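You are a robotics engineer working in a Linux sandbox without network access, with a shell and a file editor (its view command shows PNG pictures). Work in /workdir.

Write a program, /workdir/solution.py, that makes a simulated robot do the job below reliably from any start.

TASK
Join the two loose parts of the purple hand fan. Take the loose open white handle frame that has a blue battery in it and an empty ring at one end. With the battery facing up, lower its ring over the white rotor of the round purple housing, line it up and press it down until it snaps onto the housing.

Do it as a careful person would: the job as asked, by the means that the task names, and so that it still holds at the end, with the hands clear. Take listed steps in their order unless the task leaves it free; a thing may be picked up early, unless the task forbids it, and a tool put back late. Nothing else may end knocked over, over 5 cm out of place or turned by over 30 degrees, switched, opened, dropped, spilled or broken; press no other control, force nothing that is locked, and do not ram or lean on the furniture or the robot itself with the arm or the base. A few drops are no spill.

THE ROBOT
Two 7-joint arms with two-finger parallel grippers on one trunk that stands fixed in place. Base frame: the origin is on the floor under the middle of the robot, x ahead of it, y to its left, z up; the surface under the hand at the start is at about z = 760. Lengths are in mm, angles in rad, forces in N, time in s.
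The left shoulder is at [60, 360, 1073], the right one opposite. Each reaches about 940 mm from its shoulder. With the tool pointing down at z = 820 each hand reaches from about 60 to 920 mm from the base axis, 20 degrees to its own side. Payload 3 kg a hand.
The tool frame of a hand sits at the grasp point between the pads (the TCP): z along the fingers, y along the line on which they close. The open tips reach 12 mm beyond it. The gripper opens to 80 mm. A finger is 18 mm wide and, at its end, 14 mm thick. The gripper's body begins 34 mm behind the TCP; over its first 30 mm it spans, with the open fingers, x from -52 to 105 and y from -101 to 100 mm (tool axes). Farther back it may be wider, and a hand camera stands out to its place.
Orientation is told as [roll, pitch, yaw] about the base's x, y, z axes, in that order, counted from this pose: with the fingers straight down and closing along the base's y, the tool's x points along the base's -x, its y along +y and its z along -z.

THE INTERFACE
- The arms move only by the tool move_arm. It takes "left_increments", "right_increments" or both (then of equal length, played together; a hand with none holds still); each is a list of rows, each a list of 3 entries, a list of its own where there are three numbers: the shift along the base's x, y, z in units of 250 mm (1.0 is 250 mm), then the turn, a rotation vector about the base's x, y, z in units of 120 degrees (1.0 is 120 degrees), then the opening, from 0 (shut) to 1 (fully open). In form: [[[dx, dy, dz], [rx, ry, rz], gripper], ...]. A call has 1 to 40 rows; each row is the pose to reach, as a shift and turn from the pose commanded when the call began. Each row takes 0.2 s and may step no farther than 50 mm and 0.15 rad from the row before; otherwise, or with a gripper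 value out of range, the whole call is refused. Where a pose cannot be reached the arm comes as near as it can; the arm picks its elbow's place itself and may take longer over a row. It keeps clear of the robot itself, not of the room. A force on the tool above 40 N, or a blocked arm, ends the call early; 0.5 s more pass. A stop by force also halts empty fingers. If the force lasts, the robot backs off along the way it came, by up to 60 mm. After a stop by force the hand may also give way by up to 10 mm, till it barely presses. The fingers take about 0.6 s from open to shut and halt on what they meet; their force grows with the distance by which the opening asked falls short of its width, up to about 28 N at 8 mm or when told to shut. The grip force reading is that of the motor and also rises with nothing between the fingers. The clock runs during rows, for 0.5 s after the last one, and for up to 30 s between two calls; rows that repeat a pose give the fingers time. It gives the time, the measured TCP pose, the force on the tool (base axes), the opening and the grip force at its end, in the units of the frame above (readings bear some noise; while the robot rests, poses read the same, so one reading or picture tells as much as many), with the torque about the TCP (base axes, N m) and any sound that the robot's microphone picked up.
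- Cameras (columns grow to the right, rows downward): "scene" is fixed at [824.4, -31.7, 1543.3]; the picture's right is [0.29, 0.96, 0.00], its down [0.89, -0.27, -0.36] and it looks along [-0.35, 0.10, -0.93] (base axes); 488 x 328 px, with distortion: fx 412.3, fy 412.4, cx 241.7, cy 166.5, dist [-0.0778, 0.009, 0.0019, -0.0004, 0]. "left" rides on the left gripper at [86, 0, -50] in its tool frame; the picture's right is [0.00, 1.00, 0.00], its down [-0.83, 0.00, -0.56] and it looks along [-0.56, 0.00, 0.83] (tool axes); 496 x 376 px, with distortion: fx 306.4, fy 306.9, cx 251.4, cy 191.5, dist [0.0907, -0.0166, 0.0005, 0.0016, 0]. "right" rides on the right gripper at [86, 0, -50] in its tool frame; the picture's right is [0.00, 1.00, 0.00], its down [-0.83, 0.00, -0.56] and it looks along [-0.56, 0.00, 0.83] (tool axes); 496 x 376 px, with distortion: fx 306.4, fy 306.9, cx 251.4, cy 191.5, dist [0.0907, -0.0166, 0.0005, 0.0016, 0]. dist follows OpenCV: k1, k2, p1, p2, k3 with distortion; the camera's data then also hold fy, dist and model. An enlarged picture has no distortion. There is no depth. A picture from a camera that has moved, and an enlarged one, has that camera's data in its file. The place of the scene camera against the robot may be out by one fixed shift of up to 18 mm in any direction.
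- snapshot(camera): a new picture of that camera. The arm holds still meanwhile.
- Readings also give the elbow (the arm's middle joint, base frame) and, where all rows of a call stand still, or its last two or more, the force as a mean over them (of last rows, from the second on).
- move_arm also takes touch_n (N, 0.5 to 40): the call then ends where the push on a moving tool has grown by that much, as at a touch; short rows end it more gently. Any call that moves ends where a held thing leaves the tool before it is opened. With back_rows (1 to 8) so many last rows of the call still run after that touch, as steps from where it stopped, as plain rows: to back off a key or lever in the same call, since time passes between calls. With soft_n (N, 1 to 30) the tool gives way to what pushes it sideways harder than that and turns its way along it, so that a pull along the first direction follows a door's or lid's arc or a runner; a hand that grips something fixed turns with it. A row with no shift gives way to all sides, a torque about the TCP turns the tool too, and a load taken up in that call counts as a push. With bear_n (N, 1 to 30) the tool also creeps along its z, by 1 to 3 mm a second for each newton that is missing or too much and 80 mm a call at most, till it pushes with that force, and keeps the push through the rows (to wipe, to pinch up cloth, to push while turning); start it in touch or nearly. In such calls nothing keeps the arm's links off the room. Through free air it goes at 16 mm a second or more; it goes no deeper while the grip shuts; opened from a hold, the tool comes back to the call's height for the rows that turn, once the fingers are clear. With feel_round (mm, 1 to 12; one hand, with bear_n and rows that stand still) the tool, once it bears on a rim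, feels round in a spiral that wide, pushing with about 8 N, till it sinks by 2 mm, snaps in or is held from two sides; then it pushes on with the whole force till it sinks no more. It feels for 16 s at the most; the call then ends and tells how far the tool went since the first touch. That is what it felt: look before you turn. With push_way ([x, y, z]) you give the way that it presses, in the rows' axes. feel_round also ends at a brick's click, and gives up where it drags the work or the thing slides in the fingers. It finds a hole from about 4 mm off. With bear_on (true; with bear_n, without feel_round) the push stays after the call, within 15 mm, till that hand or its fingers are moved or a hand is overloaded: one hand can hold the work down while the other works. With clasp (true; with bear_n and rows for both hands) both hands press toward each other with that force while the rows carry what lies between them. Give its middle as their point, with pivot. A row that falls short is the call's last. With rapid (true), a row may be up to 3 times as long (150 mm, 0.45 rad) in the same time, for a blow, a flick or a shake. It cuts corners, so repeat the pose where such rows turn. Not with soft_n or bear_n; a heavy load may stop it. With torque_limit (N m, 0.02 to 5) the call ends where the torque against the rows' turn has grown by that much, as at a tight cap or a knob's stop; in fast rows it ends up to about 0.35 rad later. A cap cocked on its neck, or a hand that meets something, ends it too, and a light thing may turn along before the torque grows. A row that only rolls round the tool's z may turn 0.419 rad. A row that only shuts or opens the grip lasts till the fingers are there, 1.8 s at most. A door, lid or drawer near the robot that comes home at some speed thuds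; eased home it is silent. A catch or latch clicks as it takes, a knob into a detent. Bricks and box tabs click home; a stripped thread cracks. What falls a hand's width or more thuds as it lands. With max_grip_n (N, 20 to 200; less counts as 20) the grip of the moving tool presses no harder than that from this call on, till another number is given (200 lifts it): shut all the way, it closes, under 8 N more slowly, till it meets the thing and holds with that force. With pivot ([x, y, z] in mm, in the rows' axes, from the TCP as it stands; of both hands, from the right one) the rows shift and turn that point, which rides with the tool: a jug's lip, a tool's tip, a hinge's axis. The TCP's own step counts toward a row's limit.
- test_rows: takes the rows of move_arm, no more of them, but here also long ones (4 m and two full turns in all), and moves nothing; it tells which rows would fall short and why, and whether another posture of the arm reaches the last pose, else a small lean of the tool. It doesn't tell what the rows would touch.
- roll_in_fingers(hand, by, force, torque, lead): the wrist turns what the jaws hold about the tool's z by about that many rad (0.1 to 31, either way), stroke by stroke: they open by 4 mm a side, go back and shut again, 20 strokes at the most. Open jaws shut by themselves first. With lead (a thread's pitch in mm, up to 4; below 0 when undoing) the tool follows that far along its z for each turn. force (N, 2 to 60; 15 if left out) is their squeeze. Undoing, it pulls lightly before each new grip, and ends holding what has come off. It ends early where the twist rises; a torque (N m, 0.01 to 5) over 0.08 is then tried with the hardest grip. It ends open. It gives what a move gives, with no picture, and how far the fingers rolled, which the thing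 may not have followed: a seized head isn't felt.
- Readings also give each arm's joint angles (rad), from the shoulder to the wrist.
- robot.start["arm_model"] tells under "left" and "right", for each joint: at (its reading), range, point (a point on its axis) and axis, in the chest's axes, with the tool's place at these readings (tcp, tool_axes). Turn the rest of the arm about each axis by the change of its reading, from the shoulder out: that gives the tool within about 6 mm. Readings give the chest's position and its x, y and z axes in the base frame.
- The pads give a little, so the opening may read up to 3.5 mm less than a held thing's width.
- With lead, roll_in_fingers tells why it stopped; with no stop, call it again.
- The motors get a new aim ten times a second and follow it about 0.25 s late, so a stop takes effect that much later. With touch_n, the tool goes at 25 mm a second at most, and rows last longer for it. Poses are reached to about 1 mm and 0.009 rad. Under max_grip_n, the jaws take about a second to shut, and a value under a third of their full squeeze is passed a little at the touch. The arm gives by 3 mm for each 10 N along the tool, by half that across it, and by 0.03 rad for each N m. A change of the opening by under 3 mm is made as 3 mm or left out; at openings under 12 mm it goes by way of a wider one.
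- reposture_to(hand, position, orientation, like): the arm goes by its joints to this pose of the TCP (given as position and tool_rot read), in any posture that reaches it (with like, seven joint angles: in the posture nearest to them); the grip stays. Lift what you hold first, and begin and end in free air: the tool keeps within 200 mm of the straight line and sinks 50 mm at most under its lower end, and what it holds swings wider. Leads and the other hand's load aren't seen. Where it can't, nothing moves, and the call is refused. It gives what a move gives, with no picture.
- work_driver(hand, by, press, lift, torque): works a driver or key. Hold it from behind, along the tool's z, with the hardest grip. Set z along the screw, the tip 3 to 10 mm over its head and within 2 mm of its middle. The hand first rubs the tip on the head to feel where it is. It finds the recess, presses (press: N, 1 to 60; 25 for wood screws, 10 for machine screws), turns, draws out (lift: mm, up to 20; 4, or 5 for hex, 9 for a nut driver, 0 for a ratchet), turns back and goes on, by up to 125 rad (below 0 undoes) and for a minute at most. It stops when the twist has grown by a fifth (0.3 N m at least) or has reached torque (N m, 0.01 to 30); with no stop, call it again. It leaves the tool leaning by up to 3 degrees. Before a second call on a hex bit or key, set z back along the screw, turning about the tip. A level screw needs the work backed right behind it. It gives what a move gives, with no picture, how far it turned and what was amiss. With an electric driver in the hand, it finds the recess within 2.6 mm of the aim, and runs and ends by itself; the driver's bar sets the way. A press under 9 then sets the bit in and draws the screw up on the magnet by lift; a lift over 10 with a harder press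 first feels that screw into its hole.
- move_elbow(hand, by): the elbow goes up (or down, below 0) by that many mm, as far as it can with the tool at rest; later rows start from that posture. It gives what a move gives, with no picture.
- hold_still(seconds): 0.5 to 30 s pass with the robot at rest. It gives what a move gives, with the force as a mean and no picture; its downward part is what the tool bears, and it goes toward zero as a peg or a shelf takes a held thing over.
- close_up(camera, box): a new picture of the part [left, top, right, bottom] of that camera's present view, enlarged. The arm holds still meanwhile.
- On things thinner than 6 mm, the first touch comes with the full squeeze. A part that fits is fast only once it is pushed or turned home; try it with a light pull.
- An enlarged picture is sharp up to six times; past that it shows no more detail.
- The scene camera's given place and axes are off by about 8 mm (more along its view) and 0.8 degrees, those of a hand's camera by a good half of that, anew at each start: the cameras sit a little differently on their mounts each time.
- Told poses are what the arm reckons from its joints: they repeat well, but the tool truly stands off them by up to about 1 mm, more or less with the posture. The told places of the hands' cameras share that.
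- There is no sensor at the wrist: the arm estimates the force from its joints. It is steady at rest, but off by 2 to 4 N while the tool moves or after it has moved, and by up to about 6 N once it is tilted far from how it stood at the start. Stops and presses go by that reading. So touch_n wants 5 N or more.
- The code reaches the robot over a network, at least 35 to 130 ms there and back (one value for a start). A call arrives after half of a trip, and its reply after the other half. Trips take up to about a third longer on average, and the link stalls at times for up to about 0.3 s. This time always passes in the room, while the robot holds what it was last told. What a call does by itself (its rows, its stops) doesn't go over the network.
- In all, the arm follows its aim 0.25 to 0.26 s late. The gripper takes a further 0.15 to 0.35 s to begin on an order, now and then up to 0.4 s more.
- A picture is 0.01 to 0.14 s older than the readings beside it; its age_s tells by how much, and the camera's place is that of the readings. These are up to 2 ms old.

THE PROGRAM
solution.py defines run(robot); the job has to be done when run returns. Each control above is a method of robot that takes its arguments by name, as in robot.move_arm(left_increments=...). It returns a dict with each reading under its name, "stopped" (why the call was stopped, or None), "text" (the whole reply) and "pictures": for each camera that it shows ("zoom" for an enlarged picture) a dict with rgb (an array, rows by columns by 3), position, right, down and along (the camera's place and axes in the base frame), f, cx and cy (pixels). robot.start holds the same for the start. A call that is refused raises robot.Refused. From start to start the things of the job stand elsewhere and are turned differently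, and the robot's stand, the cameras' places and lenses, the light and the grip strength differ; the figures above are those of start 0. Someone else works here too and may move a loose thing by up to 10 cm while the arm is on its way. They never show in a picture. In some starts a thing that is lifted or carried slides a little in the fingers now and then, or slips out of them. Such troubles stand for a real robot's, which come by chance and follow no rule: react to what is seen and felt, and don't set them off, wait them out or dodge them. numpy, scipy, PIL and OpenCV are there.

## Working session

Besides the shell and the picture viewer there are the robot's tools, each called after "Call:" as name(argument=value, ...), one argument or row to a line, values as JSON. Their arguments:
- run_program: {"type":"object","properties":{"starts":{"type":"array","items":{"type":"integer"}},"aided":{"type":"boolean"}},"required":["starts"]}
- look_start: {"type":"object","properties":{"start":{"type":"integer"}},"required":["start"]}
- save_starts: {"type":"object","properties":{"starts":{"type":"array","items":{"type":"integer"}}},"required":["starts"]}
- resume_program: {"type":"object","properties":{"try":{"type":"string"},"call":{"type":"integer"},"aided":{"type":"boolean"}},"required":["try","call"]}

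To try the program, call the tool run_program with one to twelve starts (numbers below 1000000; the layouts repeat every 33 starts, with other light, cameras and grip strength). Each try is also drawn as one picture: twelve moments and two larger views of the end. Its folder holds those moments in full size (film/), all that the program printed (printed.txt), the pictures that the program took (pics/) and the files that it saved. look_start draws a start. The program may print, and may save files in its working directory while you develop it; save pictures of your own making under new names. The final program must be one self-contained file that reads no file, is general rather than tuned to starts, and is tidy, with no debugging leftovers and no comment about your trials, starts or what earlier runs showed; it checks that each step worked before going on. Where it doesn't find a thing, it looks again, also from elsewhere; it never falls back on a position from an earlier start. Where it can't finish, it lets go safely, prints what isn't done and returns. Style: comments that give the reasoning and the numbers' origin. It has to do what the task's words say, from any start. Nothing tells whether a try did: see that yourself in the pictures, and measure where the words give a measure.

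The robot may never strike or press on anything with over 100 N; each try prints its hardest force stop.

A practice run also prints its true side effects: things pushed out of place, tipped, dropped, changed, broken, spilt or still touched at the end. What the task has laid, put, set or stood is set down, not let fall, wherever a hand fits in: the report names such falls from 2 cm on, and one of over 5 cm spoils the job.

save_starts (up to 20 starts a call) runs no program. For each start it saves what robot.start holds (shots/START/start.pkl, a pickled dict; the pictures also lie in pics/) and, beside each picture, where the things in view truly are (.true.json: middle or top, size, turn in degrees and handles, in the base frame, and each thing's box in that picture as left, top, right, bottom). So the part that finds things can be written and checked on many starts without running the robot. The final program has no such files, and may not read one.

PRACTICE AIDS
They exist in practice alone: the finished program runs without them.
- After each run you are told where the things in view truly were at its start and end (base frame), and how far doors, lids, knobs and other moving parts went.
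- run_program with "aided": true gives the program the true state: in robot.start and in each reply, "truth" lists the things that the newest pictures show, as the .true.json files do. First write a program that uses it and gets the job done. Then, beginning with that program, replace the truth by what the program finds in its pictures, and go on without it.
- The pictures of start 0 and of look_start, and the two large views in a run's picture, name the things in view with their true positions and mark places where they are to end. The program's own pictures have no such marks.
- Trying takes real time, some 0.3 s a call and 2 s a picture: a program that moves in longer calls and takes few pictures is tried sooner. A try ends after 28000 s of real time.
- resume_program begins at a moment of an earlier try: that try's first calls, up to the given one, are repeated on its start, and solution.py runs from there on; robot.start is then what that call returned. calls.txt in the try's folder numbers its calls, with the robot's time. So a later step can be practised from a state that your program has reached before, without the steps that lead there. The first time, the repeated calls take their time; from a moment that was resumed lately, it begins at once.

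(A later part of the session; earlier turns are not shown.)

View /workdir/dev/m282.png

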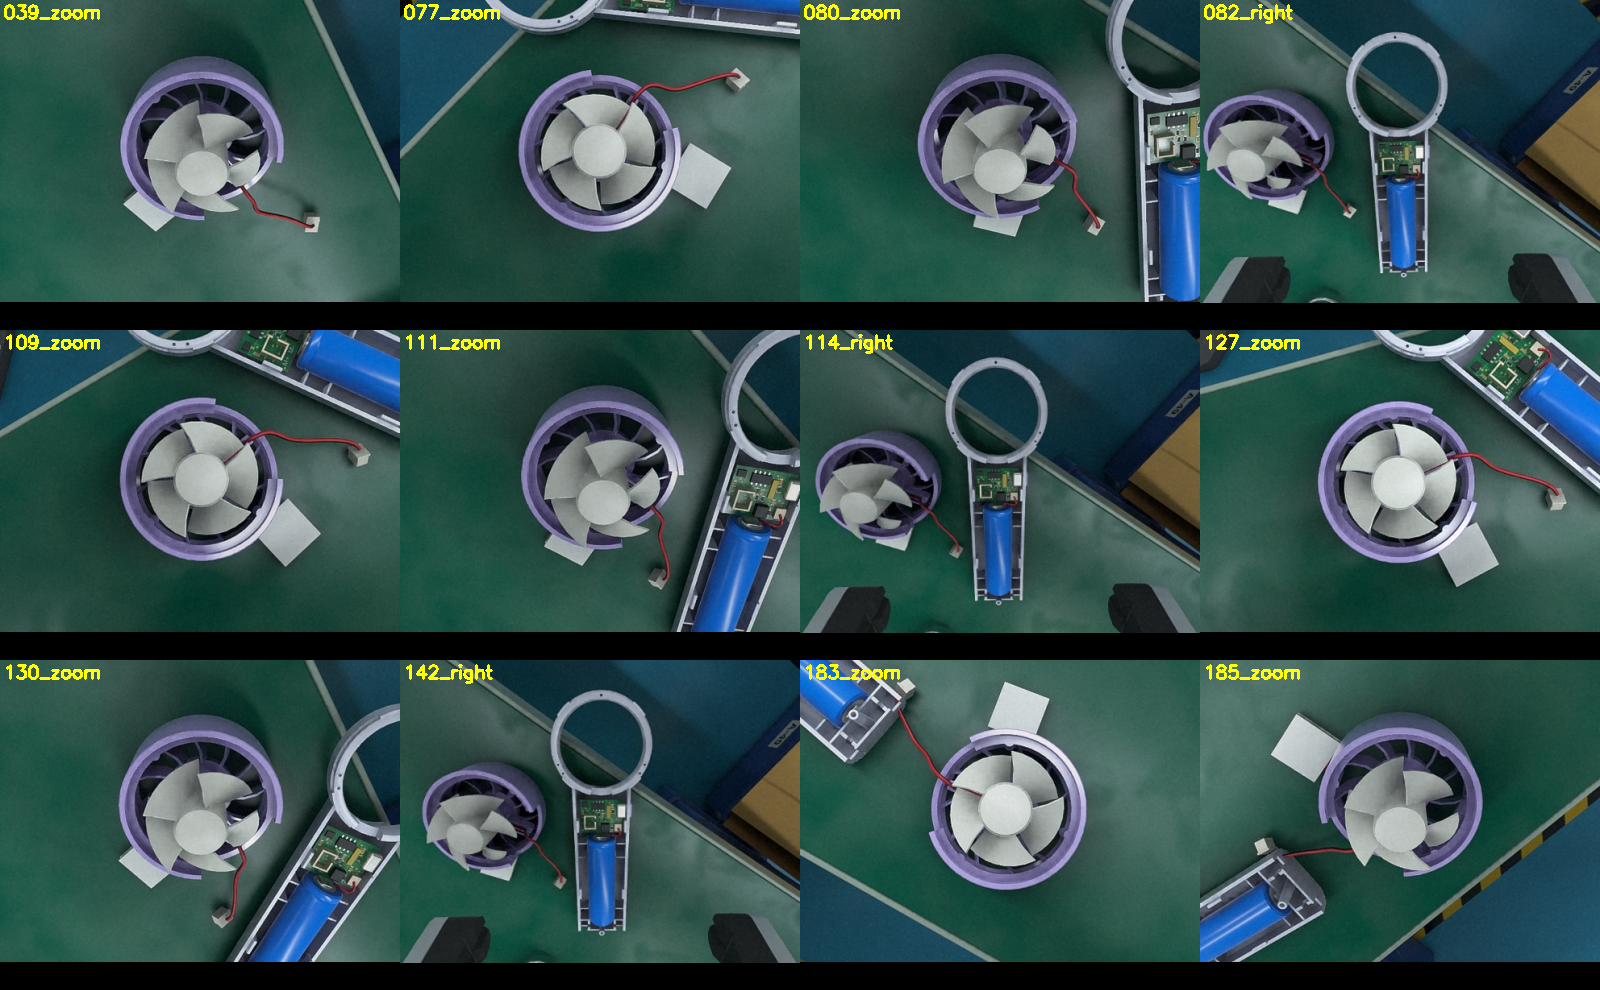

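```bash
cd /workdir && ls -la dev/src && cat dev/ed.py && cat dev/src/p6*.py
```

```text
total 112
drwxr-xr-x  2 agent agent  4096 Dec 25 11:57 .
drwxr-xr-x 15 agent agent  4096 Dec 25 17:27 ..
-rw-r--r--  1 agent agent  6263 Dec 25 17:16 p1_view.py
-rw-r--r--  1 agent agent  5414 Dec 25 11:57 p2_coarse.py
-rw-r--r--  1 agent agent 13599 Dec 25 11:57 p3_fit.py
-rw-r--r--  1 agent agent  9674 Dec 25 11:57 p4_arm.py
-rw-r--r--  1 agent agent  8432 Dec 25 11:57 p5_map.py
-rw-r--r--  1 agent agent 15974 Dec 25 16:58 p6_plan.py
-rw-r--r--  1 agent agent 29600 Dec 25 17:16 p7_job.py
def sub(f,a,b,n=1):
    s=open(f).read(); assert s.count(a)>=1,(f,a); assert n!=1 or s.count(a)==1,(f,a,s.count(a)); open(f,'w').write(s.replace(a,b))
def cut(f,a,b,new=''):
    s=open(f).read(); i=s.index(a); j=s.index(b,i); open(f,'w').write(s[:i]+new+s[j:])
V,C,F,A,M,P,J=['/workdir/dev/src/'+n for n in 'p1_view.py p2_coarse.py p3_fit.py p4_arm.py p5_map.py p6_plan.py p7_job.py'.split()]
X,D='/workdir/dev/x_exp.py','/workdir/dev/x_debug.py'
# ---------------------------------------------------------------------------------- planning

NARROW, WIDE = 46.0, 74.0         # openings: round the handle or the rotor; round the housing
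GRIP_AT = 56.0                    # behind the frame's button, and the whole ring stays in view
GRIPS_AT = (GRIP_AT, 70, 84, 98, 112, 124)       # these will do just to lay it somewhere else
SEAT_Z = 14.0                     # height of the frame's floor with its ring in the housing
HOVER_Z = ROTOR_Z + 10
DETOUR = 12                       # cost of laying the frame down on the way
LEANS = RAD([0, 7, 14, 20, -7, -13, -17, -21])   # any more and the hand meets the battery or rotor
# The housing should stay within the task's 30 degrees and 50 mm, and joining moves it by up to
# 4 degrees and 3 mm more. A wide swing is only for when the handle has no room otherwise.
MOST_SWING, WIDE_SWING = RAD(26), RAD(50)
SWINGS = np.r_[np.linspace(-MOST_SWING, MOST_SWING, 7), -WIDE_SWING, WIDE_SWING]
SLIDES = (0, -13, -22, -30, -38, 10, 20)
FOOTPRINT = np.concatenate([circle(RING_OUT, RING_FOOT)[::3], block(np.linspace(25, TAIL, 12), [-17, 0, 17], [0])])

Hold = namedtuple("Hold", "arm lean at")                   # how a hand holds the frame
Shift = namedtuple("Shift", "arm grip path")               # the housing's way to a better place
Press = namedtuple("Press", "arm lean angle")              # the hand on the ring; angle to the handle
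Plan = namedtuple("Plan", "cost shift hold direct press")


def cheapest(options):
    """The possible ones of some (cost, ...), the cheapest first."""
    return sorted((option for option in options if np.isfinite(option[0])), key=lambda option: option[0])


def best_of(options):
    return next(iter(cheapest(options)), (np.inf, None))


def lean_cost(pitch):
    """Upright is best. Leaning back, the camera comes close to the ring and sees it less well."""
    return 9 * pitch if pitch > 0 else 100 * pitch ** 2 + 120 * max(-pitch - RAD(17), 0)


def hand_points(opening):
    """The undersides of fingers, body and camera, in the tool's axes."""
    def fingers(ys, z):
        ys = opening / 2 + np.array(ys)
        return block([-9, -3, 3, 9], np.r_[ys, -ys], [z])
    camera = block(np.linspace(70, 105, 5), np.linspace(-22, 22, 6), [-34])     # its face slants up from there
    return np.concatenate([fingers([2, 8, 14], FINGER_TIP), fingers([20], -10), fingers([28], -25),
                           block(np.linspace(-40, 40, 11), np.linspace(-101, 101, 26), [-34]),
                           camera + np.outer(105 - camera[:, 0], [0, 0, -np.tan(CAMERA_SLANT)])])


def holding(frame, hold):
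    """The stance that holds the frame's side walls, the fingertips 3.5 mm over its floor."""
    height = 3.5 + FINGER_TIP * np.cos(hold.lean) + 9 * abs(np.sin(hold.lean))
    return Stance(place(frame, [hold.at, 0, height]), heading(frame), hold.lean + pitch_of(frame))


def pressing(housing, press):
    """The stance that has two fingertips on the ring, left and right of the rotor."""
    tips = Stance(housing.p + (SEAT_Z + RING_Z) * UP, heading(housing) + press.angle, press.lean)
    # A leaning finger touches with its corner, which belongs over the ring's middle.
    return tips._replace(p=place(tips.pose, [7 * (press.lean > 0), 0, -FINGER_TIP]))


def lifted(pose, mm):
    return Pose(pose.p + mm * UP, pose.R)


def resting_on(housing):
    """Let go, the frame rests on the sill and with its tail on the table, 7 degrees off level."""
    return nudge(lifted(housing, SEAT_Z), np.array([0, 0, 0, 0, RAD(7), 0]), np.array([RIM_OUT, 0, 0]))


def close_to(a, b, within):
    """Whether two standing poses differ by less than so many mm and so many degrees."""
    off = chain(inverse(a), b)
    return np.linalg.norm(off.p) < within and abs(heading(off)) < RAD(within)


def standing(pose, table):
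    """The pose set upright on the table."""
    return Pose(np.r_[pose.p[:2], table], turn("z", heading(pose)))


def shifted(housing, angle, slide):
    """The housing swung round its cooling plate and slid toward it.

    The plate trails on its leads. It hardly turns or moves while the housing swings by up to 50
    degrees about a point 28 mm toward it, and goes up to 38 mm away from it or 20 mm nearer.
    """
    return nudge(housing, np.r_[slide * way(PLATE_WAY), 0, 0, angle], 28 * way(PLATE_WAY))


def shift_cost(home, angle, slide):
    """The motor's plug goes three quarters as far as the middle of its lead, and must stay within 50 mm."""
    drag = np.linalg.norm(place(shifted(home, angle, slide), LEAD_MIDDLE) - place(home, LEAD_MIDDLE))
    return 6 + 5 * abs(angle) + 85 * (abs(angle) > MOST_SWING) + abs(slide) / 10 + 3 * max(drag - 38, 0)


class Planner:
    # Once let go, the handle slopes from the housing down to the table.
    HANDLE = block(np.linspace(36, TAIL, 20), np.linspace(-WALL_OUT, WALL_OUT, 7), [0])
    HANDLE[:, 2] = SEAT_Z * (TAIL - HANDLE[:, 0]) / (TAIL - RIM_OUT)

    def __init__(self, arms, table_map, housing, frame):
        self.arms, self.map, self.housing, self.frame = arms, table_map, housing, frame
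        self.on_things = table_map.obstacles(0)
        self.in_things = table_map.obstacles(4)
        self.near_things = table_map.obstacles(14)
        self.in_things_or_housing = table_map.obstacles(4, housing=housing)
        self.in_things_or_frame = table_map.obstacles(4, frame=frame)

    def hand_cost(self, arm, stance, opening, depth_in):
        blocked = depth_in(place(stance.pose, hand_points(opening))) > -2
        return np.inf if blocked else arm.strain(stance)

    def room_cost(self, housing):
        """How badly the handle would lie on a housing that stands like this."""
        # The tail has to come down on the table, and the housing has to stand on it.
        inside = self.map.inside[self.map.cells(place(housing, [[TAIL - 4, 0, 0], [95, 0, 0], [0, 0, 0]]))]
        level = place(lifted(housing, SEAT_Z), self.HANDLE * [1, 1, 0])
        if inside[1] < 8 or inside[2] < 24 or self.on_things(level) > 0:
            return np.inf
        # Over something low is a last resort: a plain white thing shows only by its low outline.
        sloping = place(housing, self.HANDLE)
        return (40 * (self.in_things(level) > 0) + 100 * (self.in_things(sloping) > 5)
                + 12 * (self.near_things(sloping) > 5) + 12 * (inside[0] < 8))

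    def pick_cost(self, frame, hold):
        if np.linalg.norm((place(frame, [hold.at, 0, 0]) - hold.arm.shoulder)[:2]) > 805 + 230 * abs(hold.lean):
            return np.inf                         # plainly too far, which saves working out the posture
        # A finger that pinches the lead against the handle drags the housing and rolls the plug over.
        u, v, _ = place(inverse(frame), place(self.housing, LEAD)).T
        pinches = ((abs(u - hold.at) < 13) & (abs(v) < NARROW / 2 + 9)).any()
        return self.hand_cost(hold.arm, holding(frame, hold), NARROW, self.in_things_or_housing) + 2 * DETOUR * pinches

    def press(self, housing):
        """The best (cost, Press)."""
        presses = [Press(arm, lean, angle) for arm in self.arms for lean in RAD([0, 8, 16])
                   for angle in RAD([0, 25, -25, 180, 155, -155])]
        return best_of((self.hand_cost(press.arm, pressing(housing, press), NARROW, self.in_things)
                        + lean_cost(press.lean) + 0.5 * abs(np.sin(press.angle)) + 0.3 * (abs(press.angle) > 1), press)
                       for press in presses)

    def shift(self, goal):
        """The best (cost, Shift) that takes the housing by its wall, clear of the notch."""
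        change = chain(inverse(self.housing), goal)
        pivot = 28 * way(PLATE_WAY)
        step = np.r_[place(change, pivot) - pivot, 0, 0, heading(change)]
        path = [nudge(self.housing, step * k, pivot) for k in np.linspace(0, 1, 7)]
        if any(self.in_things_or_frame(place(pose, circle(RIM_OUT, 3))) > 5 for pose in path[1:]):
            return np.inf, None
        options = []
        for arm in self.arms:
            for angle in RAD([0, 25, -25, 180, 155, -155]):
                for pitch in RAD([0, 10, -10, 18]):
                    stances = [Stance(pose.p + RIM_Z * UP, heading(self.housing) + step[5] * k + angle, pitch)
                               for pose, k in zip(path, np.linspace(0, 1, 7))]
                    # The wrist cannot pass its stop with the housing in the fingers.
                    if np.ptp([arm.unwound(s).yaw - s.yaw for s in stances]) < 1:
                        cost = max(self.hand_cost(arm, s, WIDE, self.in_things_or_frame) for s in stances[::3])
                        options.append((cost + lean_cost(pitch), Shift(arm, stances[0], stances)))
        return best_of(options)

    def seating_holds(self, housing):
        """(cost, Hold) for the ways to hold the frame over a housing that stands like this."""
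        options = []
        for hold in [Hold(arm, lean, GRIP_AT) for arm in self.arms for lean in LEANS]:
            seat, hover = (holding(lifted(housing, z), hold) for z in (SEAT_Z, HOVER_Z))
            cost = max(self.hand_cost(hold.arm, seat, NARROW, self.in_things), hold.arm.strain(hover))
            options.append((cost + lean_cost(hold.lean), hold))
        return cheapest(options)

    def picking_holds(self):
        """(cost, Hold) for the ways to pick the frame up where it lies."""
        holds = [Hold(arm, lean, at) for arm in self.arms for lean in LEANS[:4] for at in GRIPS_AT]
        return cheapest((self.pick_cost(self.frame, hold) + lean_cost(hold.lean) + abs(hold.at - BALANCE_AT) / 15, hold)
                        for hold in holds)

    def rescue_hold(self):
        """For a frame that may lie anyhow: at its balance point, the camera leaning clear of the ring.

        On the housing, a finger any nearer to the ring would meet the plug; from farther back the
        camera sees little of the rotor.
        """
        holds = [Hold(arm, lean, at) for arm in self.arms for lean in LEANS for at in (BALANCE_AT, *GRIPS_AT)]
        return best_of((self.pick_cost(self.frame, hold) + 30 * abs(hold.lean - RAD(14))
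                        + abs(hold.at - BALANCE_AT) / 10, hold) for hold in holds)[1]

    def best_hold(self, housing):
        """(cost, Hold, whether the frame can be taken straight from where it lies)."""
        options = []
        for cost, hold in self.seating_holds(housing):
            fetch = self.pick_cost(self.frame, hold)
            options.append((cost + min(fetch, DETOUR), hold, fetch < DETOUR))
        return min(options, key=lambda option: option[0], default=(np.inf, None, False))

    def plan(self, home):
        """The cheapest way to join the parts; the housing stays within safe moves from home."""
        moved = not close_to(self.housing, home, 5)       # then only real need moves it again
        places = [(0, self.housing)]
        for angle in SWINGS:
            for slide in SLIDES:
                goal = shifted(home, angle, slide)
                stays = close_to(goal, self.housing, 2.5)     # no shift is more exact than that
                places.append((1 if stays else 24 * moved + shift_cost(home, angle, slide), goal))
        best = Plan(np.inf, None, None, False, None)
        for cost, goal in cheapest((cost + self.room_cost(goal), goal) for cost, goal in places):
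            if cost >= best.cost:
                break
            hold_cost, hold, direct = self.best_hold(goal)
            if cost + hold_cost < best.cost:
                press_cost, press = self.press(goal)
                grip_cost, shift = (0, None) if close_to(goal, self.housing, 2.5) else self.shift(goal)
                cost += hold_cost + press_cost + grip_cost
                if cost < best.cost:
                    best = Plan(cost, shift, hold, direct, press)
        return best if best.hold else None

    def fall_cost(self, frame):
        """How badly the frame would land if it slipped out of the fingers here."""
        frame = standing(frame, self.map.table)
        u, v, _ = place(inverse(frame), self.housing.p)
        # On the housing it stays upright only if its ring comes straight at the rotor.
        on_housing = -45 < u < TAIL + 20 and abs(v) < 48 and (abs(v) > 10 or u > 15)
        on_things = self.in_things(place(frame, FOOTPRINT * [1, 1, 0])) > 12
        off_table = self.map.inside[self.map.cells(place(frame, [[0, 0, 0], [BALANCE_AT, 0, 0]]))].min() < 15
        return 1 * on_housing + 1 * on_things + 3 * off_table

    def route(self, arm, goal, in_hand):
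        """Level stances, 16 mm apart, on the safest way to carry the frame to the goal."""
        start = arm.aim._replace(p=np.r_[arm.aim.p[:2], goal.p[2]])
        corners = [goal._replace(p=goal.p + turn("z", goal.yaw) @ offset)
                   for offset in block(*[[65, -65, 0, 130, -130]] * 2, [0])]
        behind = goal._replace(p=goal.p + 65 * way(goal.yaw))
        detours = [[]] + [[c] for c in corners] + [[c, behind] for c in corners]
        options = []
        for via in detours:
            route = [start] + path_through([start, *via, goal], 16)
            cost = sum(0.15 + self.fall_cost(chain(s.pose, in_hand)) for s in route)
            options.append((cost + sum(map(arm.strain, via)), route))
        return best_of(options)[1]

    def bare_spots(self, frame, keep_off):
        """(cost, pose) of places near the frame where it could lie, keep_off from the housing."""
        footprint = np.concatenate([block(np.linspace(-34, TAIL + 6, 24), np.linspace(-32, 32, 9), [0]),
                                    block([GRIP_AT - 12, GRIP_AT + 12], [-44, 44], [0])])
        # The frame balances well ahead of its last 25 mm, so these may hang over the table's edge.
        support = block([-RING_OUT, TAIL - 25, TAIL + 10], [-WALL_OUT, WALL_OUT], [0])
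        empty = self.map.bare | (self.map.inside < 6)
        middle_now = place(frame, [65, 0, 0])
        middles = level_grid(middle_now, 400, 15, self.map.table).reshape(-1, 3)
        options = []
        for angle in RAD(np.arange(-165, 181, 15)):
            R = turn("z", heading(frame) + angle)
            origins = middles - R @ [65, 0, 0]
            inside = self.map.inside[self.map.cells(origins[:, None] + support @ R.T)]
            origins, inside = (a[inside[:, :4].min(1) > 4] for a in (origins, inside))
            points = origins[:, None] + footprint @ R.T
            free = (empty[self.map.cells(points)].mean(1) > 0.99) & (self.near_things(points) < 0)
            free &= np.linalg.norm(points - self.housing.p, axis=2).min(1) > keep_off
            free &= np.linalg.norm(points - place(self.housing, LEAD[-1]), axis=2).min(1) > 12
            ways = np.linspace(middle_now, origins + R @ [65, 0, 0], 10)[..., :2]
            over_housing = np.linalg.norm(ways[3:] - self.housing.p[:2], axis=2).min(0) < 60
            costs = (np.linalg.norm(ways[-1] - ways[0], axis=1) / 60 + abs(angle) + 3 * over_housing
                     + 3 * (1 - ramp(inside.min(1), 0, 15)))
            options += [(cost, Pose(origin, R)) for cost, origin in zip(costs[free], origins[free])]
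        return cheapest(options)

    def resting_place(self, frame, keep_off, *choices):
        """The best bare spot that one hold out of each choice can reach, and the first of these holds."""
        best = (np.inf, None, None)
        least = sum(choice[0][0] for choice in choices) if all(choices) else np.inf
        for cost, pose in self.bare_spots(frame, keep_off):
            if cost + least >= best[0]:
                break
            picks = []
            for choice in choices:
                picks += cheapest((extra + self.pick_cost(pose, hold), hold) for extra, hold in choice)[:1]
            if len(picks) == len(choices) and cost + sum(extra for extra, _ in picks) < best[0]:
                best = (cost + sum(extra for extra, _ in picks), pose, picks[0][1])
        return best[1:]
```

```bash
cd /workdir && cat dev/src/p7*.py | head -420
```

```text
# ----------------------------------------------------------------------------------- the job

Survey = namedtuple("Survey", "middle views")
RING_MIDDLE = np.array([0, 0, RING_FOOT])
ATTEMPTS, PRESSES = 20, 3


def rubbing(stance, width):
    """A level spiral out from the stance, and back."""
    return [stance._replace(p=stance.p + width * k * way(13 * k)) for k in np.linspace(0.35, 1, 14)] + [stance]


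class Job:
    def __init__(self, robot):
        self.robot = robot
        self.arms = [Arm(robot, "left"), Arm(robot, "right")]
        self.mounts = Mounts()
        self.surveys, self.map, self.plan = [], None, None
        self.housing = self.frame = None      # where they were last seen
        self.taken_from = None                # where the frame last lay well
        self.home = None                      # the housing before this program moved it
        self.doubt = 0                        # how far the housing may be from there
        self.hold = None                      # how the frame is or was last held
        self.in_hand = None                   # while it is held: its pose in that tool's axes
        self.tips = [0.]                      # and by how much it may have tipped from that pose
        self.ring_is_on = False               # whether the ring has come down onto the housing
        self.astray = False                   # whether the frame may have fallen and lie anyhow
        self.misses = 0                       # how often in a row it could not be picked up
        self.tugs = 0                         # how often it was lifted with its ring in the housing
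        self.parked = set()

    @property
    def table(self):
        return self.mounts.table

    @property
    def snapped(self):
        return any(arm.heard_snap for arm in self.arms)

    def carried(self):
        return chain(self.hold.arm.tool, self.in_hand)

    def load(self, sag=0.):
        """The undersides of the hand and the held frame, in the tool's axes; its heavy end may sag."""
        frame = place(self.in_hand, FOOTPRINT)
        tips = [*self.tips, sag * np.sign(self.hold.at - BALANCE_AT)]
        return np.concatenate([hand_points(2 * WALL_OUT)] + [frame @ turn("y", tip) for tip in tips])

    def planner(self):
        return Planner(self.arms, self.map, self.housing, self.frame)

    # ---- moving

    def park(self, arm):
        if arm not in self.parked:
            angle = RAD(20) * np.sign(arm.shoulder[1])
            rest = Stance(arm.shoulder * [1, 1, 0] + 550 * way(angle) + (self.table + 270) * UP, angle, 0.)
            if arm.move(*arm.route(arm.unwound(rest), self.table + 200), opening=80.) or arm.is_twisted():
                arm.reposture(rest)
            self.parked.add(arm)

    def go(self, arm, stance, opening=80., sequel=None):
        """Take an empty hand to the stance, over everything on the table."""
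        self.park(self.arms[arm is self.arms[0]])
        self.parked.discard(arm)
        arm.travel(arm.unwound(stance, sequel), self.table + TALLEST + 40, opening=opening)

    def step(self, arm, *stances, **options):
        stop = arm.move(*stances, **options)
        if stop:
            raise Trouble(f"the {arm.side} arm was stopped: {stop}")

    def set_fingers(self, arm, opening):
        arm.play([arm.aim] * 5, opening)

    # ---- looking

    def bare_picture(self, arm):
        return self.mounts.correct(View(self.robot.snapshot(camera=arm.side)["pictures"][arm.side], arm.side))

    def picture(self, arm):
        view = self.bare_picture(arm)
        view.hide_fingers(arm.tool, arm.read("finger_gap"))
        return view

    def close_up(self, arm, point, size):
        """An enlarged picture that reaches about size mm to each side of the point."""
        whole = View(self.robot.start["pictures"][arm.side], arm.side)
        whole.told = chain(arm.tool, Pose(CAMERA_AT, CAMERA_AXES))
        limits = np.array(whole.clear.shape[::-1])
        half = np.minimum(size * pixels_per_mm(self.mounts.correct(whole), point) / limits[1], 0.5) * limits
        middle = np.clip(whole.project(point), half, limits - half)
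        box = [int(v) for v in np.r_[middle - half, middle + half]]
        view = View(self.robot.close_up(camera=arm.side, box=box)["pictures"]["zoom"], arm.side)
        self.mounts.correct(view).hide_fingers(arm.tool, arm.read("finger_gap"))
        return view

    def look_through_ring(self):
        """Measure how the frame sits in the fingers; returns the view with the frame masked."""
        arm = self.hold.arm
        view = self.bare_picture(arm)               # the ring is in front of the fingers
        fit = fit_held_frame(view, self.carried())
        if fit is None:
            self.tips = RAD([-45, -20, 0, 20, 45])      # tipped any farther, it meets the gripper
            raise Trouble("the ring is not where the hand should hold it")
        self.in_hand = chain(inverse(arm.tool), fit.pose)
        view.hide_frame(fit.pose)
        view.hide_fingers(arm.tool, arm.read("finger_gap"))
        return view

    def viewpoint(self, arms, point, distance, pitches, other_yaw=None):
        """The easiest (arm, stance) that looks at the point; if it can, well apart from other_yaw."""
        options = []
        for arm in arms:
            for angle in RAD(np.arange(0, 360, 15)):
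                for k, pitch in enumerate(pitches):
                    stance = arm.unwound(looking_at(point, distance, angle, pitch))
                    cost = 3 * k + 0.3 * abs(stance.yaw - arm.aim.yaw) + np.linalg.norm(point - arm.shoulder) / 100
                    if other_yaw is not None:
                        cost += 15 * max(RAD(75) - abs(wrap(angle - other_yaw)), 0)
                    options.append((cost + 2 * arm.strain(stance), arm, stance))
        cost, arm, stance = min(options, key=lambda option: option[0])
        if not np.isfinite(cost):
            raise OutOfSight("no hand can look there")
        return arm, stance

    def survey(self, spot, reuse=90):
        """Three pictures from 400 mm above the spot, 60 mm apart, unless some near it are at hand."""
        spot = np.r_[spot[:2], self.table]
        for survey in self.surveys:
            if np.linalg.norm(survey.middle - spot) < reuse:
                return survey
        arm, stance = self.viewpoint(self.arms, spot, 400, [CAMERA_SLANT, RAD(20)])
        self.go(arm, stance)
        views = [self.picture(arm)]
        for side in (1, -1):
            self.step(arm, stance._replace(p=stance.p - 60 * way(arm.azimuth(stance.p) + side * np.pi / 4)))
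            views.append(self.picture(arm))
        self.surveys.append(Survey(spot, views))
        return self.surveys[-1]

    def spots(self, last, guesser, offset):
        """Where to look for a part: where it was, where the scene camera has it, then all over."""
        if last is not None:
            yield place(last, offset)
        for fresh in (False, True):
            if fresh:
                for arm in self.arms:
                    self.park(arm)
            scene = (self.robot.snapshot(camera="scene") if fresh else self.robot.start)["pictures"]["scene"]
            for _, guess in guesser(View(scene), (650, 0), (400, 800), self.table)[:2]:
                yield place(guess, offset)
        for y in (-150, 150, -450, 450):
            for x in (780, 550):
                yield np.array([x, y, self.table])

    def guesses(self, last, guesser, offset, least):
        """Likely poses of a part, from the hand cameras' surveys of one spot after another."""
        tried = []
        for spot in self.spots(last, guesser, offset):
            try:
                survey = self.survey(spot)
            except OutOfSight:
                continue
            if not any(survey is other for other in tried):
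                tried.append(survey)
                view = self.mounts.correct(survey.views[0])
                found = guesser(view, survey.middle, 240, self.table)
                yield from (guess for score, guess in found[:2] if score > least)

    def inspect_housing(self, guess, arms):
        """From straight above, where the notch shows, and then from another side."""
        point = guess.p + RIM_Z * UP
        arm, stance = self.viewpoint(arms, point, 165, [CAMERA_SLANT, RAD(24)])
        self.go(arm, stance)
        first = self.close_up(arm, point, 55)
        fit = fit_housing(first, guess, self.mounts.margin(arm.side) + 2, from_above=True)
        if fit is None:
            return None
        self.go(*self.viewpoint([arm], point, 165, [RAD(10), RAD(22), CAMERA_SLANT], stance.yaw))
        second = self.close_up(arm, point, 55)
        again = fit_housing(second, fit.pose, self.mounts.margin(arm.side))
        return again and self.mounts.learn([first, second], [fit.pose, again.pose], RIM_Z)

    def find_housing(self):
        last = self.housing
        for guess in self.guesses(last, housing_guesses, [0, 0, 0], 0.1):
            found = self.inspect_housing(guess, self.arms)
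            if found:
                if last is None or not close_to(last, found, 12):
                    self.home = found
                self.doubt = 0
                return found
        raise DeadEnd("the purple housing was not found")

    def find_frame(self):
        # In full view the frame scores about 0.5, other round things under 0.2.
        for guess in self.guesses(self.frame, frame_guesses, [50, 0, 0], 0.2):
            return guess
        self.astray = self.frame is not None
        raise DeadEnd("the frame was not found lying with its battery up")

    def draw_map(self):
        surveys = [[self.mounts.correct(view) for view in survey.views] for survey in self.surveys]
        self.map = TableMap(surveys, self.table, self.housing, self.frame)

    def look_round(self):
        self.surveys = []
        self.housing = self.find_housing()
        self.frame = self.taken_from = self.find_frame()
        # Each part needs the map all round it.
        for point in (self.housing.p, place(self.frame, [50, 0, 0])):
            with suppress(OutOfSight):
                self.survey(point)
        self.draw_map()
        # Whatever the map does not show counts as tall, and the hand needs 150 mm round the housing.
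        distances = np.linalg.norm(self.map.unknown - self.housing.p, axis=1)
        if (distances < 150).any():
            with suppress(OutOfSight):
                self.survey(self.map.unknown[distances.argmin()], reuse=0)
            self.draw_map()

    # ---- acting

    def shift_housing(self, shift):
        """Make room for the handle, hardly lifting, so that the cooling plate stays flat."""
        arm = shift.arm
        if not self.mounts.knows(arm.side) and not self.inspect_housing(self.housing, [arm]):
            raise Trouble("the housing has been moved")
        self.go(arm, shift.grip._replace(p=shift.grip.p + 75 * UP + 20 * way(shift.grip.yaw)), WIDE, shift.grip)
        fit = fit_housing(self.picture(arm), self.housing, 4)
        if fit is None:
            raise Trouble("the housing has been moved")
        slip = (fit.pose.p - self.housing.p) * [1, 1, 0]
        turns = arm.aim.yaw - shift.grip.yaw
        path = [Stance(s.p + slip, s.yaw + turns, s.pitch) for s in shift.path]
        self.step(arm, path[0].raised(36))
        self.step(arm, path[0], stride=6, touch_n=10)
        self.set_fingers(arm, 0.)
        try:
            if abs(arm.read("finger_gap") - 2 * RIM_OUT) > 4:
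                raise Trouble("the fingers did not close on the housing")
            self.step(arm, *[s.raised(3) for s in path], path[-1], stride=4, touch_n=15)
        finally:
            self.set_fingers(arm, WIDE)
            swing = turn("z", arm.aim.yaw - path[0].yaw)
            self.housing = Pose(np.r_[arm.tool.p[:2], self.table], swing @ self.housing.R)
        self.step(arm, arm.aim.raised(40), stride=10)
        found = self.inspect_housing(self.housing, [arm])
        if found is None:
            raise Trouble("the housing is not where it was put")
        self.housing = found

    def pick_frame(self, hold):
        arm = hold.arm
        views, poses = [], []
        grip = holding(self.frame, hold)
        self.misses += 1
        if not self.mounts.knows(arm.side):
            self.go(*self.viewpoint([arm], place(self.frame, [40, 0, RING_Z]), 200,
                                    [CAMERA_SLANT, RAD(20), RAD(5)], grip.yaw))
            views.append(self.picture(arm))
        # From here, and leaning a little more, the whole ring is in view.
        above = holding(self.frame, Hold(arm, min(hold.lean + RAD(12), LEANS.max()), GRIP_AT)).raised(75)
        self.go(arm, arm.within_reach(above), sequel=grip)
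        views.append(self.picture(arm))
        for view in views:
            fit = fit_frame(view, self.frame, self.mounts.margin(arm.side), 0)
            if fit is None:
                self.astray = True
                raise Trouble("the frame has been moved")
            poses.append(fit.pose)
        self.frame = self.taken_from = self.mounts.learn(views, poses, RING_Z)
        self.take_frame(hold)
        self.misses = 0

    def take_frame(self, hold):
        arm = hold.arm
        grip = arm.facing(holding(self.frame, hold))
        self.step(arm, grip.raised(70), opening=NARROW)
        self.step(arm, grip.raised(25))
        if arm.move(grip, stride=6, touch_n=8) or arm.read("ft_force")[2] > 4:
            if arm.tool.p[2] > grip.p[2] + 3:
                raise Trouble("a finger came down on something")
            self.step(arm, arm.aim.raised(2.5))       # the jaws must not scrape over the table
        self.set_fingers(arm, 0.)
        if abs(arm.read("finger_gap") - 2 * WALL_OUT) > 2.5:
            self.set_fingers(arm, NARROW)
            self.astray = True
            raise Trouble("the fingers did not close on the frame")
        self.hold, self.in_hand, self.tips = hold, chain(inverse(arm.tool), self.frame), [0.]

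    def aim_for(self, goal):
        """The stance that brings the held frame to the goal, making up for the arm's present lag."""
        arm, now = self.hold.arm, self.carried()
        aim = Stance(arm.aim.p, arm.aim.yaw + wrap(heading(goal) - heading(now)),
                     arm.aim.pitch + pitch_of(goal) - pitch_of(now))
        ring = place(self.in_hand, RING_MIDDLE)
        wanted = place(arm.aim.pose, ring) + place(goal, RING_MIDDLE) - place(now, RING_MIDDLE)
        return aim._replace(p=wanted - aim.pose.R @ ring)

    def carry(self, goal):
        """Take the frame to a stance, as low as its way allows, so that a slip does no harm."""
        arm = self.hold.arm
        goal = arm.unwound(goal)
        start, *route = self.planner().route(arm, goal, self.in_hand)
        route = [start] + [arm.within_reach(s) for s in route]
        # It keeps 7 mm over what the map shows, even if it slides in the fingers on the way,
        # and as much over things too flat for the map and over a housing that has been lost.
        level, sagging = (np.array([place(s.pose, self.load(sag)) for s in route]) for sag in (0., RAD(22)))
        unseen = self.table + (ROTOR_Z if self.doubt else LOWEST)
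        lifts = 7 + np.maximum(self.map.obstacles(8, housing=self.housing)(sagging), unseen - level[..., 2].min(1))
        route = [s.raised(mm) for s, mm in zip(route, ndimage.maximum_filter1d(lifts, 3))]
        self.step(arm, *route, goal, stride=18)

    def let_go(self):
        arm = self.hold.arm
        self.frame, self.in_hand = self.carried(), None
        self.set_fingers(arm, NARROW)
        self.step(arm, arm.aim.raised(35), stride=8)

    def put_frame_down(self, spot):
        """A frame that has tipped in the fingers is levelled again by the table."""
        arm = self.hold.arm
        down = holding(spot, self.hold)
        self.carry(down.raised(self.table + 14 - place(down.pose, self.load())[:, 2].min()))
        arm.move(arm.facing(down).raised(-1), stride=3, touch_n=12)
        self.let_go()
        self.frame = spot

    def ring_to(self, height):
        """The stance that has the ring level at this height over the housing."""
        arm = self.hold.arm
        stance = self.aim_for(lifted(self.housing, height))
        if not LEANS.min() - RAD(4) < stance.pitch < LEANS.max() + RAD(4) or not arm.reaches(stance):
            raise Trouble("the frame has tipped too far in the fingers")
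        return stance

    def see_housing(self, view):
        fit = fit_housing(view, self.housing, 2) or fit_housing(view, self.housing, 7)
        if fit:
            self.housing = standing(fit.pose, self.table)
        return bool(fit)

    def line_up(self):
        """Ring and housing are measured in one picture, so the camera's own errors cancel."""
        arm = self.hold.arm
        if not self.see_housing(self.look_through_ring()):
            # The ring may hide the rim: go to where the rim shows through it.
            ring = place(self.carried(), RING_MIDDLE)
            sight = ring - place(arm.tool, CAMERA_AT)
            wanted = self.housing.p + RIM_Z * UP + sight * (HOVER_Z + RING_Z - RIM_Z) / sight[2]
            self.step(arm, arm.aim._replace(p=arm.aim.p + wanted - ring), stride=15)
            if not self.see_housing(self.look_through_ring()):
                self.doubt = 100
                raise Trouble("the housing has been moved")
        for _ in range(4):
            off = chain(inverse(self.housing), self.carried())
            if np.hypot(*off.p[:2]) < 1.5 and abs(heading(off)) < RAD(1.5) and abs(pitch_of(off)) < RAD(2):
                return
            self.step(arm, self.ring_to(HOVER_Z), stride=15)
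            self.see_housing(self.look_through_ring())
        raise Trouble("the ring does not stay over the housing")

    def lower_ring(self):
        """Down over the rotor, to just above the rim."""
        arm = self.hold.arm
        self.line_up()
        if self.map.obstacles(2)(place(self.ring_to(SEAT_Z).pose, hand_points(NARROW))) > 0:
            raise Trouble("held like this, the frame leaves the hand no room")
        for height in (HOVER_Z - 6, SEAT_Z + 14, SEAT_Z + 9, SEAT_Z + 6):
            self.step(arm, self.ring_to(height), stride=5, touch_n=8)

    def seat_ring(self):
        """The fit is closer than the arm's aim, so the ring is rubbed round till it drops in."""
        arm = self.hold.arm
        self.ring_is_on = True
        for width in (0, 2.2, 3):
            # Aiming 1 mm too low makes the arm push with 5 to 10 N; more would tip the frame.
            if arm.move(self.ring_to(SEAT_Z - 1), stride=1.5, touch_n=18) is None and width:
                self.step(arm, *rubbing(arm.aim, width))
            self.look_through_ring()
            # Lying on the rim, the ring stands 2.5 to 3 mm higher than in its seat.
            if place(self.carried(), [RING_IN, 0, 0])[2] < self.table + SEAT_Z + 1.7:
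                break
        self.let_go()

    def see_frame_on_housing(self, arm):
        point = place(resting_on(self.housing), [20, 0, RING_Z])
        stance = looking_at(point, 170, heading(self.housing), RAD(20))
        if not np.isfinite(arm.strain(stance)):
            _, stance = self.viewpoint([arm], point, 170, [CAMERA_SLANT, RAD(20)])
        up = np.array([SEAT_Z * UP, np.zeros(3)])
        for shift in (3, 7):
            self.go(arm, stance)
            view = self.picture(arm)
            # The parts may have swung round. The ring would not show it; the battery does, to 3 degrees.
            sighting = frame_by_battery(view, self.housing, 70, self.table)
            off = sighting and chain(inverse(self.housing), sighting[0])
            if off and np.linalg.norm(off.p) < 20 and abs(heading(off)) > RAD(5):
                self.housing = Pose(self.housing.p, sighting[0].R)
            edges = past_rotor(view, self.housing, FRAME_EDGES + up) - up
            fit = fit_frame(view, resting_on(self.housing), shift, RAD(6), edges)
            if fit:
                self.frame = fit.pose
                self.housing = standing(Pose(place(fit.pose, RING_MIDDLE), fit.pose.R), self.table)
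                return
            _, stance = self.viewpoint([arm], point, 170, [CAMERA_SLANT, RAD(20)], stance.yaw)
        raise Trouble("the frame is not seen on the housing")

    def press_ring(self):
        """Press on the ring itself with both fingertips; pushed by its handle, it only tips."""
        self.ring_is_on, self.astray = False, True      # unless it snaps in, it has to be set anew
        arm = self.plan.press.arm
        self.see_frame_on_housing(arm)
        # The first touch may jolt the light parts askew; each press works them a little straighter.
        for _ in range(PRESSES):
            stance = pressing(self.housing, self.plan.press)
            self.go(arm, stance.raised(25), NARROW, stance)
            stance = arm.facing(stance)
```

```bash
cd /workdir && cat dev/src/p7*.py | tail -n +420; sed -n 150,185p runs/118_start282/calls.txt
```

```text
            stance = arm.facing(stance)
            self.step(arm, stance.raised(9), stride=8, touch_n=10)
            arm.move(stance.raised(-25), stride=1.5, touch_n=24)      # the catches take at about 18 N
            self.step(arm, stance.raised(30), stride=8)
            self.see_frame_on_housing(arm)
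            if self.snapped:
                return
            print("No snap was heard at this press.")
        raise Trouble("the ring did not snap in")

    def housing_comes_along(self):
        """Lift the frame bit by bit: the rotor keeps its place in the picture only if it rises too."""
        arm = self.hold.arm
        rotor = level_grid(self.housing.p, 14, 0.5, self.table + ROTOR_Z - 5)
        # A housing that hangs on by one side rises half as far and fits neither case well. Such a
        # picture counts as rising at first, and less so each time that pressing has not helped.
        caution = 1.2 - 0.1 * self.tugs
        self.tugs += 1
        after = self.picture(arm)
        for _ in range(3):                        # a whole lift may be lost to a slide in the fingers
            self.step(arm, arm.aim.raised(8), stride=2)
            before, after = after, self.picture(arm)
            risen = rotor + after.camera.p - before.camera.p
            (was, stayed, rose), known = zip(before.lay_flat(rotor), after.lay_flat(rotor), after.lay_flat(risen))
            known = np.all(known, 0)
            if np.abs(rose - was)[known].sum() < caution * np.abs(stayed - was)[known].sum():
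                return True
        return False

    def lay_frame_flat(self, hold, floor_side):
        """Take a frame that leans on something, or stands on its side, to a bare spot."""
        arm = hold.arm
        grip = holding(self.frame, hold)
        self.go(arm, grip.raised(55), 62., grip)
        arm.move(arm.facing(grip), stride=5, touch_n=8)
        self.set_fingers(arm, 0.)
        self.hold, self.in_hand, self.tips = hold, chain(inverse(arm.tool), self.frame), RAD([-12, 0, 12])
        gap, down = arm.read("finger_gap"), arm.aim
        if not BATTERY_Z - 6 < gap < 2 * WALL_OUT + 8:
            self.let_go()
            raise Trouble("the fingers did not close on the fallen frame")
        if np.linalg.norm(self.frame.p - self.housing.p) < 12:
            if self.housing_comes_along():        # then the ring sticks in it and needs only the press
                arm.move(down, stride=2, touch_n=8)
                self.ring_is_on = True
                return self.let_go()
            self.step(arm, down.raised(ROTOR_Z), stride=4)
        spot, _ = self.planner().resting_place(self.frame, RIM_OUT + 25, [(0, hold)])
        spot = spot or self.taken_from
        if gap > BATTERY_Z + 5:
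            return self.put_frame_down(spot)
        # On its side it is pushed over by its upper wall, and falls 22 mm toward its floor.
        across = floor_side * spot.R[:, 1]
        self.put_frame_down(Pose(spot.p - 22 * across, spot.R))
        beside = arm.aim.raised(-11)
        self.step(arm, beside, beside._replace(p=beside.p + 46 * across), stride=4, touch_n=10)
        self.frame = spot

    def lies_flat(self, view):
        """Whether the frame lies flat where its battery was seen, its ring at either end."""
        for pose in (self.frame, nudge(self.frame, np.array([0, 0, 0, 0, 0, np.pi]), BATTERY_MIDDLE * way(0))):
            fit = fit_frame(view, pose, self.mounts.margin(view.side), RAD(9))
            if fit:
                self.frame = standing(fit.pose, self.table)
                return fit.pose.R[2, 2] > np.cos(RAD(4)) and fit.pose.p[2] < self.table + SEAT_Z / 2
        return False

    def recover_frame(self):
        """See how a fallen frame lies, until it lies flat or with its ring in the housing."""
        for _ in range(4):
            survey = self.survey(place(self.frame, [BATTERY_MIDDLE, 0, 0]), reuse=0)
            sightings = (frame_by_battery(view, self.frame, 200, self.table) for view in survey.views)
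            self.frame, _ = next(filter(None, sightings), (self.frame, 0))
            hold = self.planner().rescue_hold()
            if hold is None:
                break
            arm = hold.arm
            self.go(*self.viewpoint([arm], place(self.frame, [BATTERY_MIDDLE, 0, BATTERY_Z]), 230, [CAMERA_SLANT]))
            view = self.picture(arm)
            sighting = frame_by_battery(view, self.frame, 70, self.table)
            if sighting is None:
                break
            self.frame, floor_side = sighting
            # After two misses it is laid elsewhere anyway: on the motor's plug it still looks flat.
            if self.lies_flat(view) and self.misses < 2:
                break
            self.misses = 0
            self.lay_frame_flat(hold, floor_side)
            if self.ring_is_on:
                break
        self.astray = False

    def pass_frame_on(self, planner):
        """Lay the frame where a hand that can set it on the housing can take it."""
        seating = planner.seating_holds(self.housing)[:6] or [(0, self.plan.hold)]
        spot, hold = planner.resting_place(self.frame, RIM_OUT + 15, planner.picking_holds()[:6], seating)
        if spot is None:
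            raise DeadEnd("the frame cannot be brought into reach of the hand that has to set it")
        self.pick_frame(hold)
        self.put_frame_down(spot)

    def make_ready(self):
        """Bring both parts to where one hand can join them."""
        for _ in range(5):
            planner = self.planner()
            plan = self.plan = planner.plan(self.home)
            if plan is None:
                raise DeadEnd("there is no room or reach to set the frame on the housing")
            if plan.shift:
                self.shift_housing(plan.shift)
            elif not plan.direct:
                self.pass_frame_on(planner)
            else:
                return
        raise Trouble("the parts do not come to lie as planned")

    def attempt(self):
        if (self.astray or self.misses >= 2) and not self.ring_is_on:
            self.recover_frame()
        if not self.ring_is_on:
            self.look_round()
            self.make_ready()
            self.pick_frame(self.plan.hold)
            self.carry(self.ring_to(HOVER_Z))
            self.lower_ring()
            self.seat_ring()
        self.press_ring()

    def lay_frame_aside(self):
        arm = self.hold.arm
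        self.set_fingers(arm, 0.)                     # just after a slip they are still closing
        if arm.read("finger_gap") < BATTERY_Z - 6:
            self.frame, self.in_hand, self.astray = self.carried(), None, True
        elif self.ring_is_on:
            self.let_go()
        else:
            spot, _ = self.planner().resting_place(self.carried(), RIM_OUT + 15 + self.doubt, [(0, self.hold)])
            self.put_frame_down(spot or self.taken_from)

    def clear_hands(self):
        """Lay down a frame that is still held, and lift both hands off the table's things."""
        for _ in range(3):
            try:
                if self.in_hand:
                    self.lay_frame_aside()
            except Trouble as reason:
                print(f"While laying the frame down: {reason}.")
        if self.in_hand:
            arm = self.hold.arm
            arm.move(arm.aim.raised(self.table - arm.aim.p[2]), stride=3, touch_n=8)
            self.frame, self.in_hand, self.astray = self.carried(), None, True
            self.set_fingers(arm, NARROW)
        for arm in self.arms:
            if arm.aim.p[2] < self.table + TALLEST + 30:
                arm.move(arm.aim.raised(self.table + TALLEST + 40 - arm.aim.p[2]), stride=15)
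            if arm.is_twisted():
                self.park(arm)


def run(robot):
    job = Job(robot)
    troubles = []

    def try_to(step, *arguments):
        try:
            step(*arguments)
        except (Trouble, robot.Refused) as trouble:
            print(f"Trouble: {trouble}.")
            troubles.append(trouble)

    for _ in range(ATTEMPTS):
        try_to(job.attempt)
        try_to(job.clear_hands)
        # A dead end may come from a poor look; only the fourth one is believed. Where one and the
        # same trouble keeps coming back, more tries would only push things about.
        dead_ends = sum(isinstance(trouble, DeadEnd) for trouble in troubles)
        repeats = max(Counter(map(str, troubles)).values(), default=0)
        if job.snapped or dead_ends >= 4 or repeats >= 7:
            break
    for arm in job.arms:
        try_to(job.park, arm)
    print("The frame is snapped onto the housing." if job.snapped else
          "Not done: the frame is not snapped onto the housing.")
150 290.9 s snapshot
151 292.2 s move_arm
152 292.3 s snapshot
153 294.7 s move_arm
154 294.8 s close_up
155 299.2 s move_arm
156 299.3 s close_up
157 303.2 s move_arm
158 303.3 s snapshot
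159 304.5 s move_arm
160 304.6 s snapshot
161 305.8 s move_arm
162 305.9 s snapshot
163 314.5 s move_arm
164 314.6 s snapshot
165 316.1 s move_arm
166 317.1 s move_arm
167 318.9 s move_arm
168 320.9 s move_arm
169 326.0 s move_arm
170 327.9 s move_arm
171 328.0 s snapshot
172 329.3 s move_arm
173 331.1 s move_arm
174 332.5 s move_arm
175 333.5 s move_arm
176 335.3 s move_arm
177 335.4 s snapshot
178 337.5 s move_arm
179 339.3 s move_arm
180 340.6 s move_arm
181 340.7 s snapshot
182 342.8 s move_arm
183 344.3 s move_arm
184 348.2 s move_arm
185 349.9 s move_arm
```

```bash
cd /workdir && python - <<'E'
import cv2, numpy as np
names="149_right 151_right 153_right 155_right 168_right 170_right 172_right 174_right 177_right 179_right 181_right 187_right".split()
tiles=[]
for n in names:
    im=cv2.imread(f'runs/118_start282/pics/{n}.png')
    h,w=im.shape[:2]; s=min(400/w,305/h)
    im=cv2.resize(im,(int(w*s),int(h*s)),interpolation=cv2.INTER_AREA)
    t=np.zeros((305,400,3),np.uint8); t[:im.shape[0],:im.shape[1]]=im
    cv2.putText(t,n,(3,18),0,0.6,(0,255,255),2); tiles.append(t)
cv2.imwrite('dev/m282b.png',np.vstack([np.hstack(tiles[i:i+4]) for i in range(0,12,4)]))
E
```

```text
(no output)
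```

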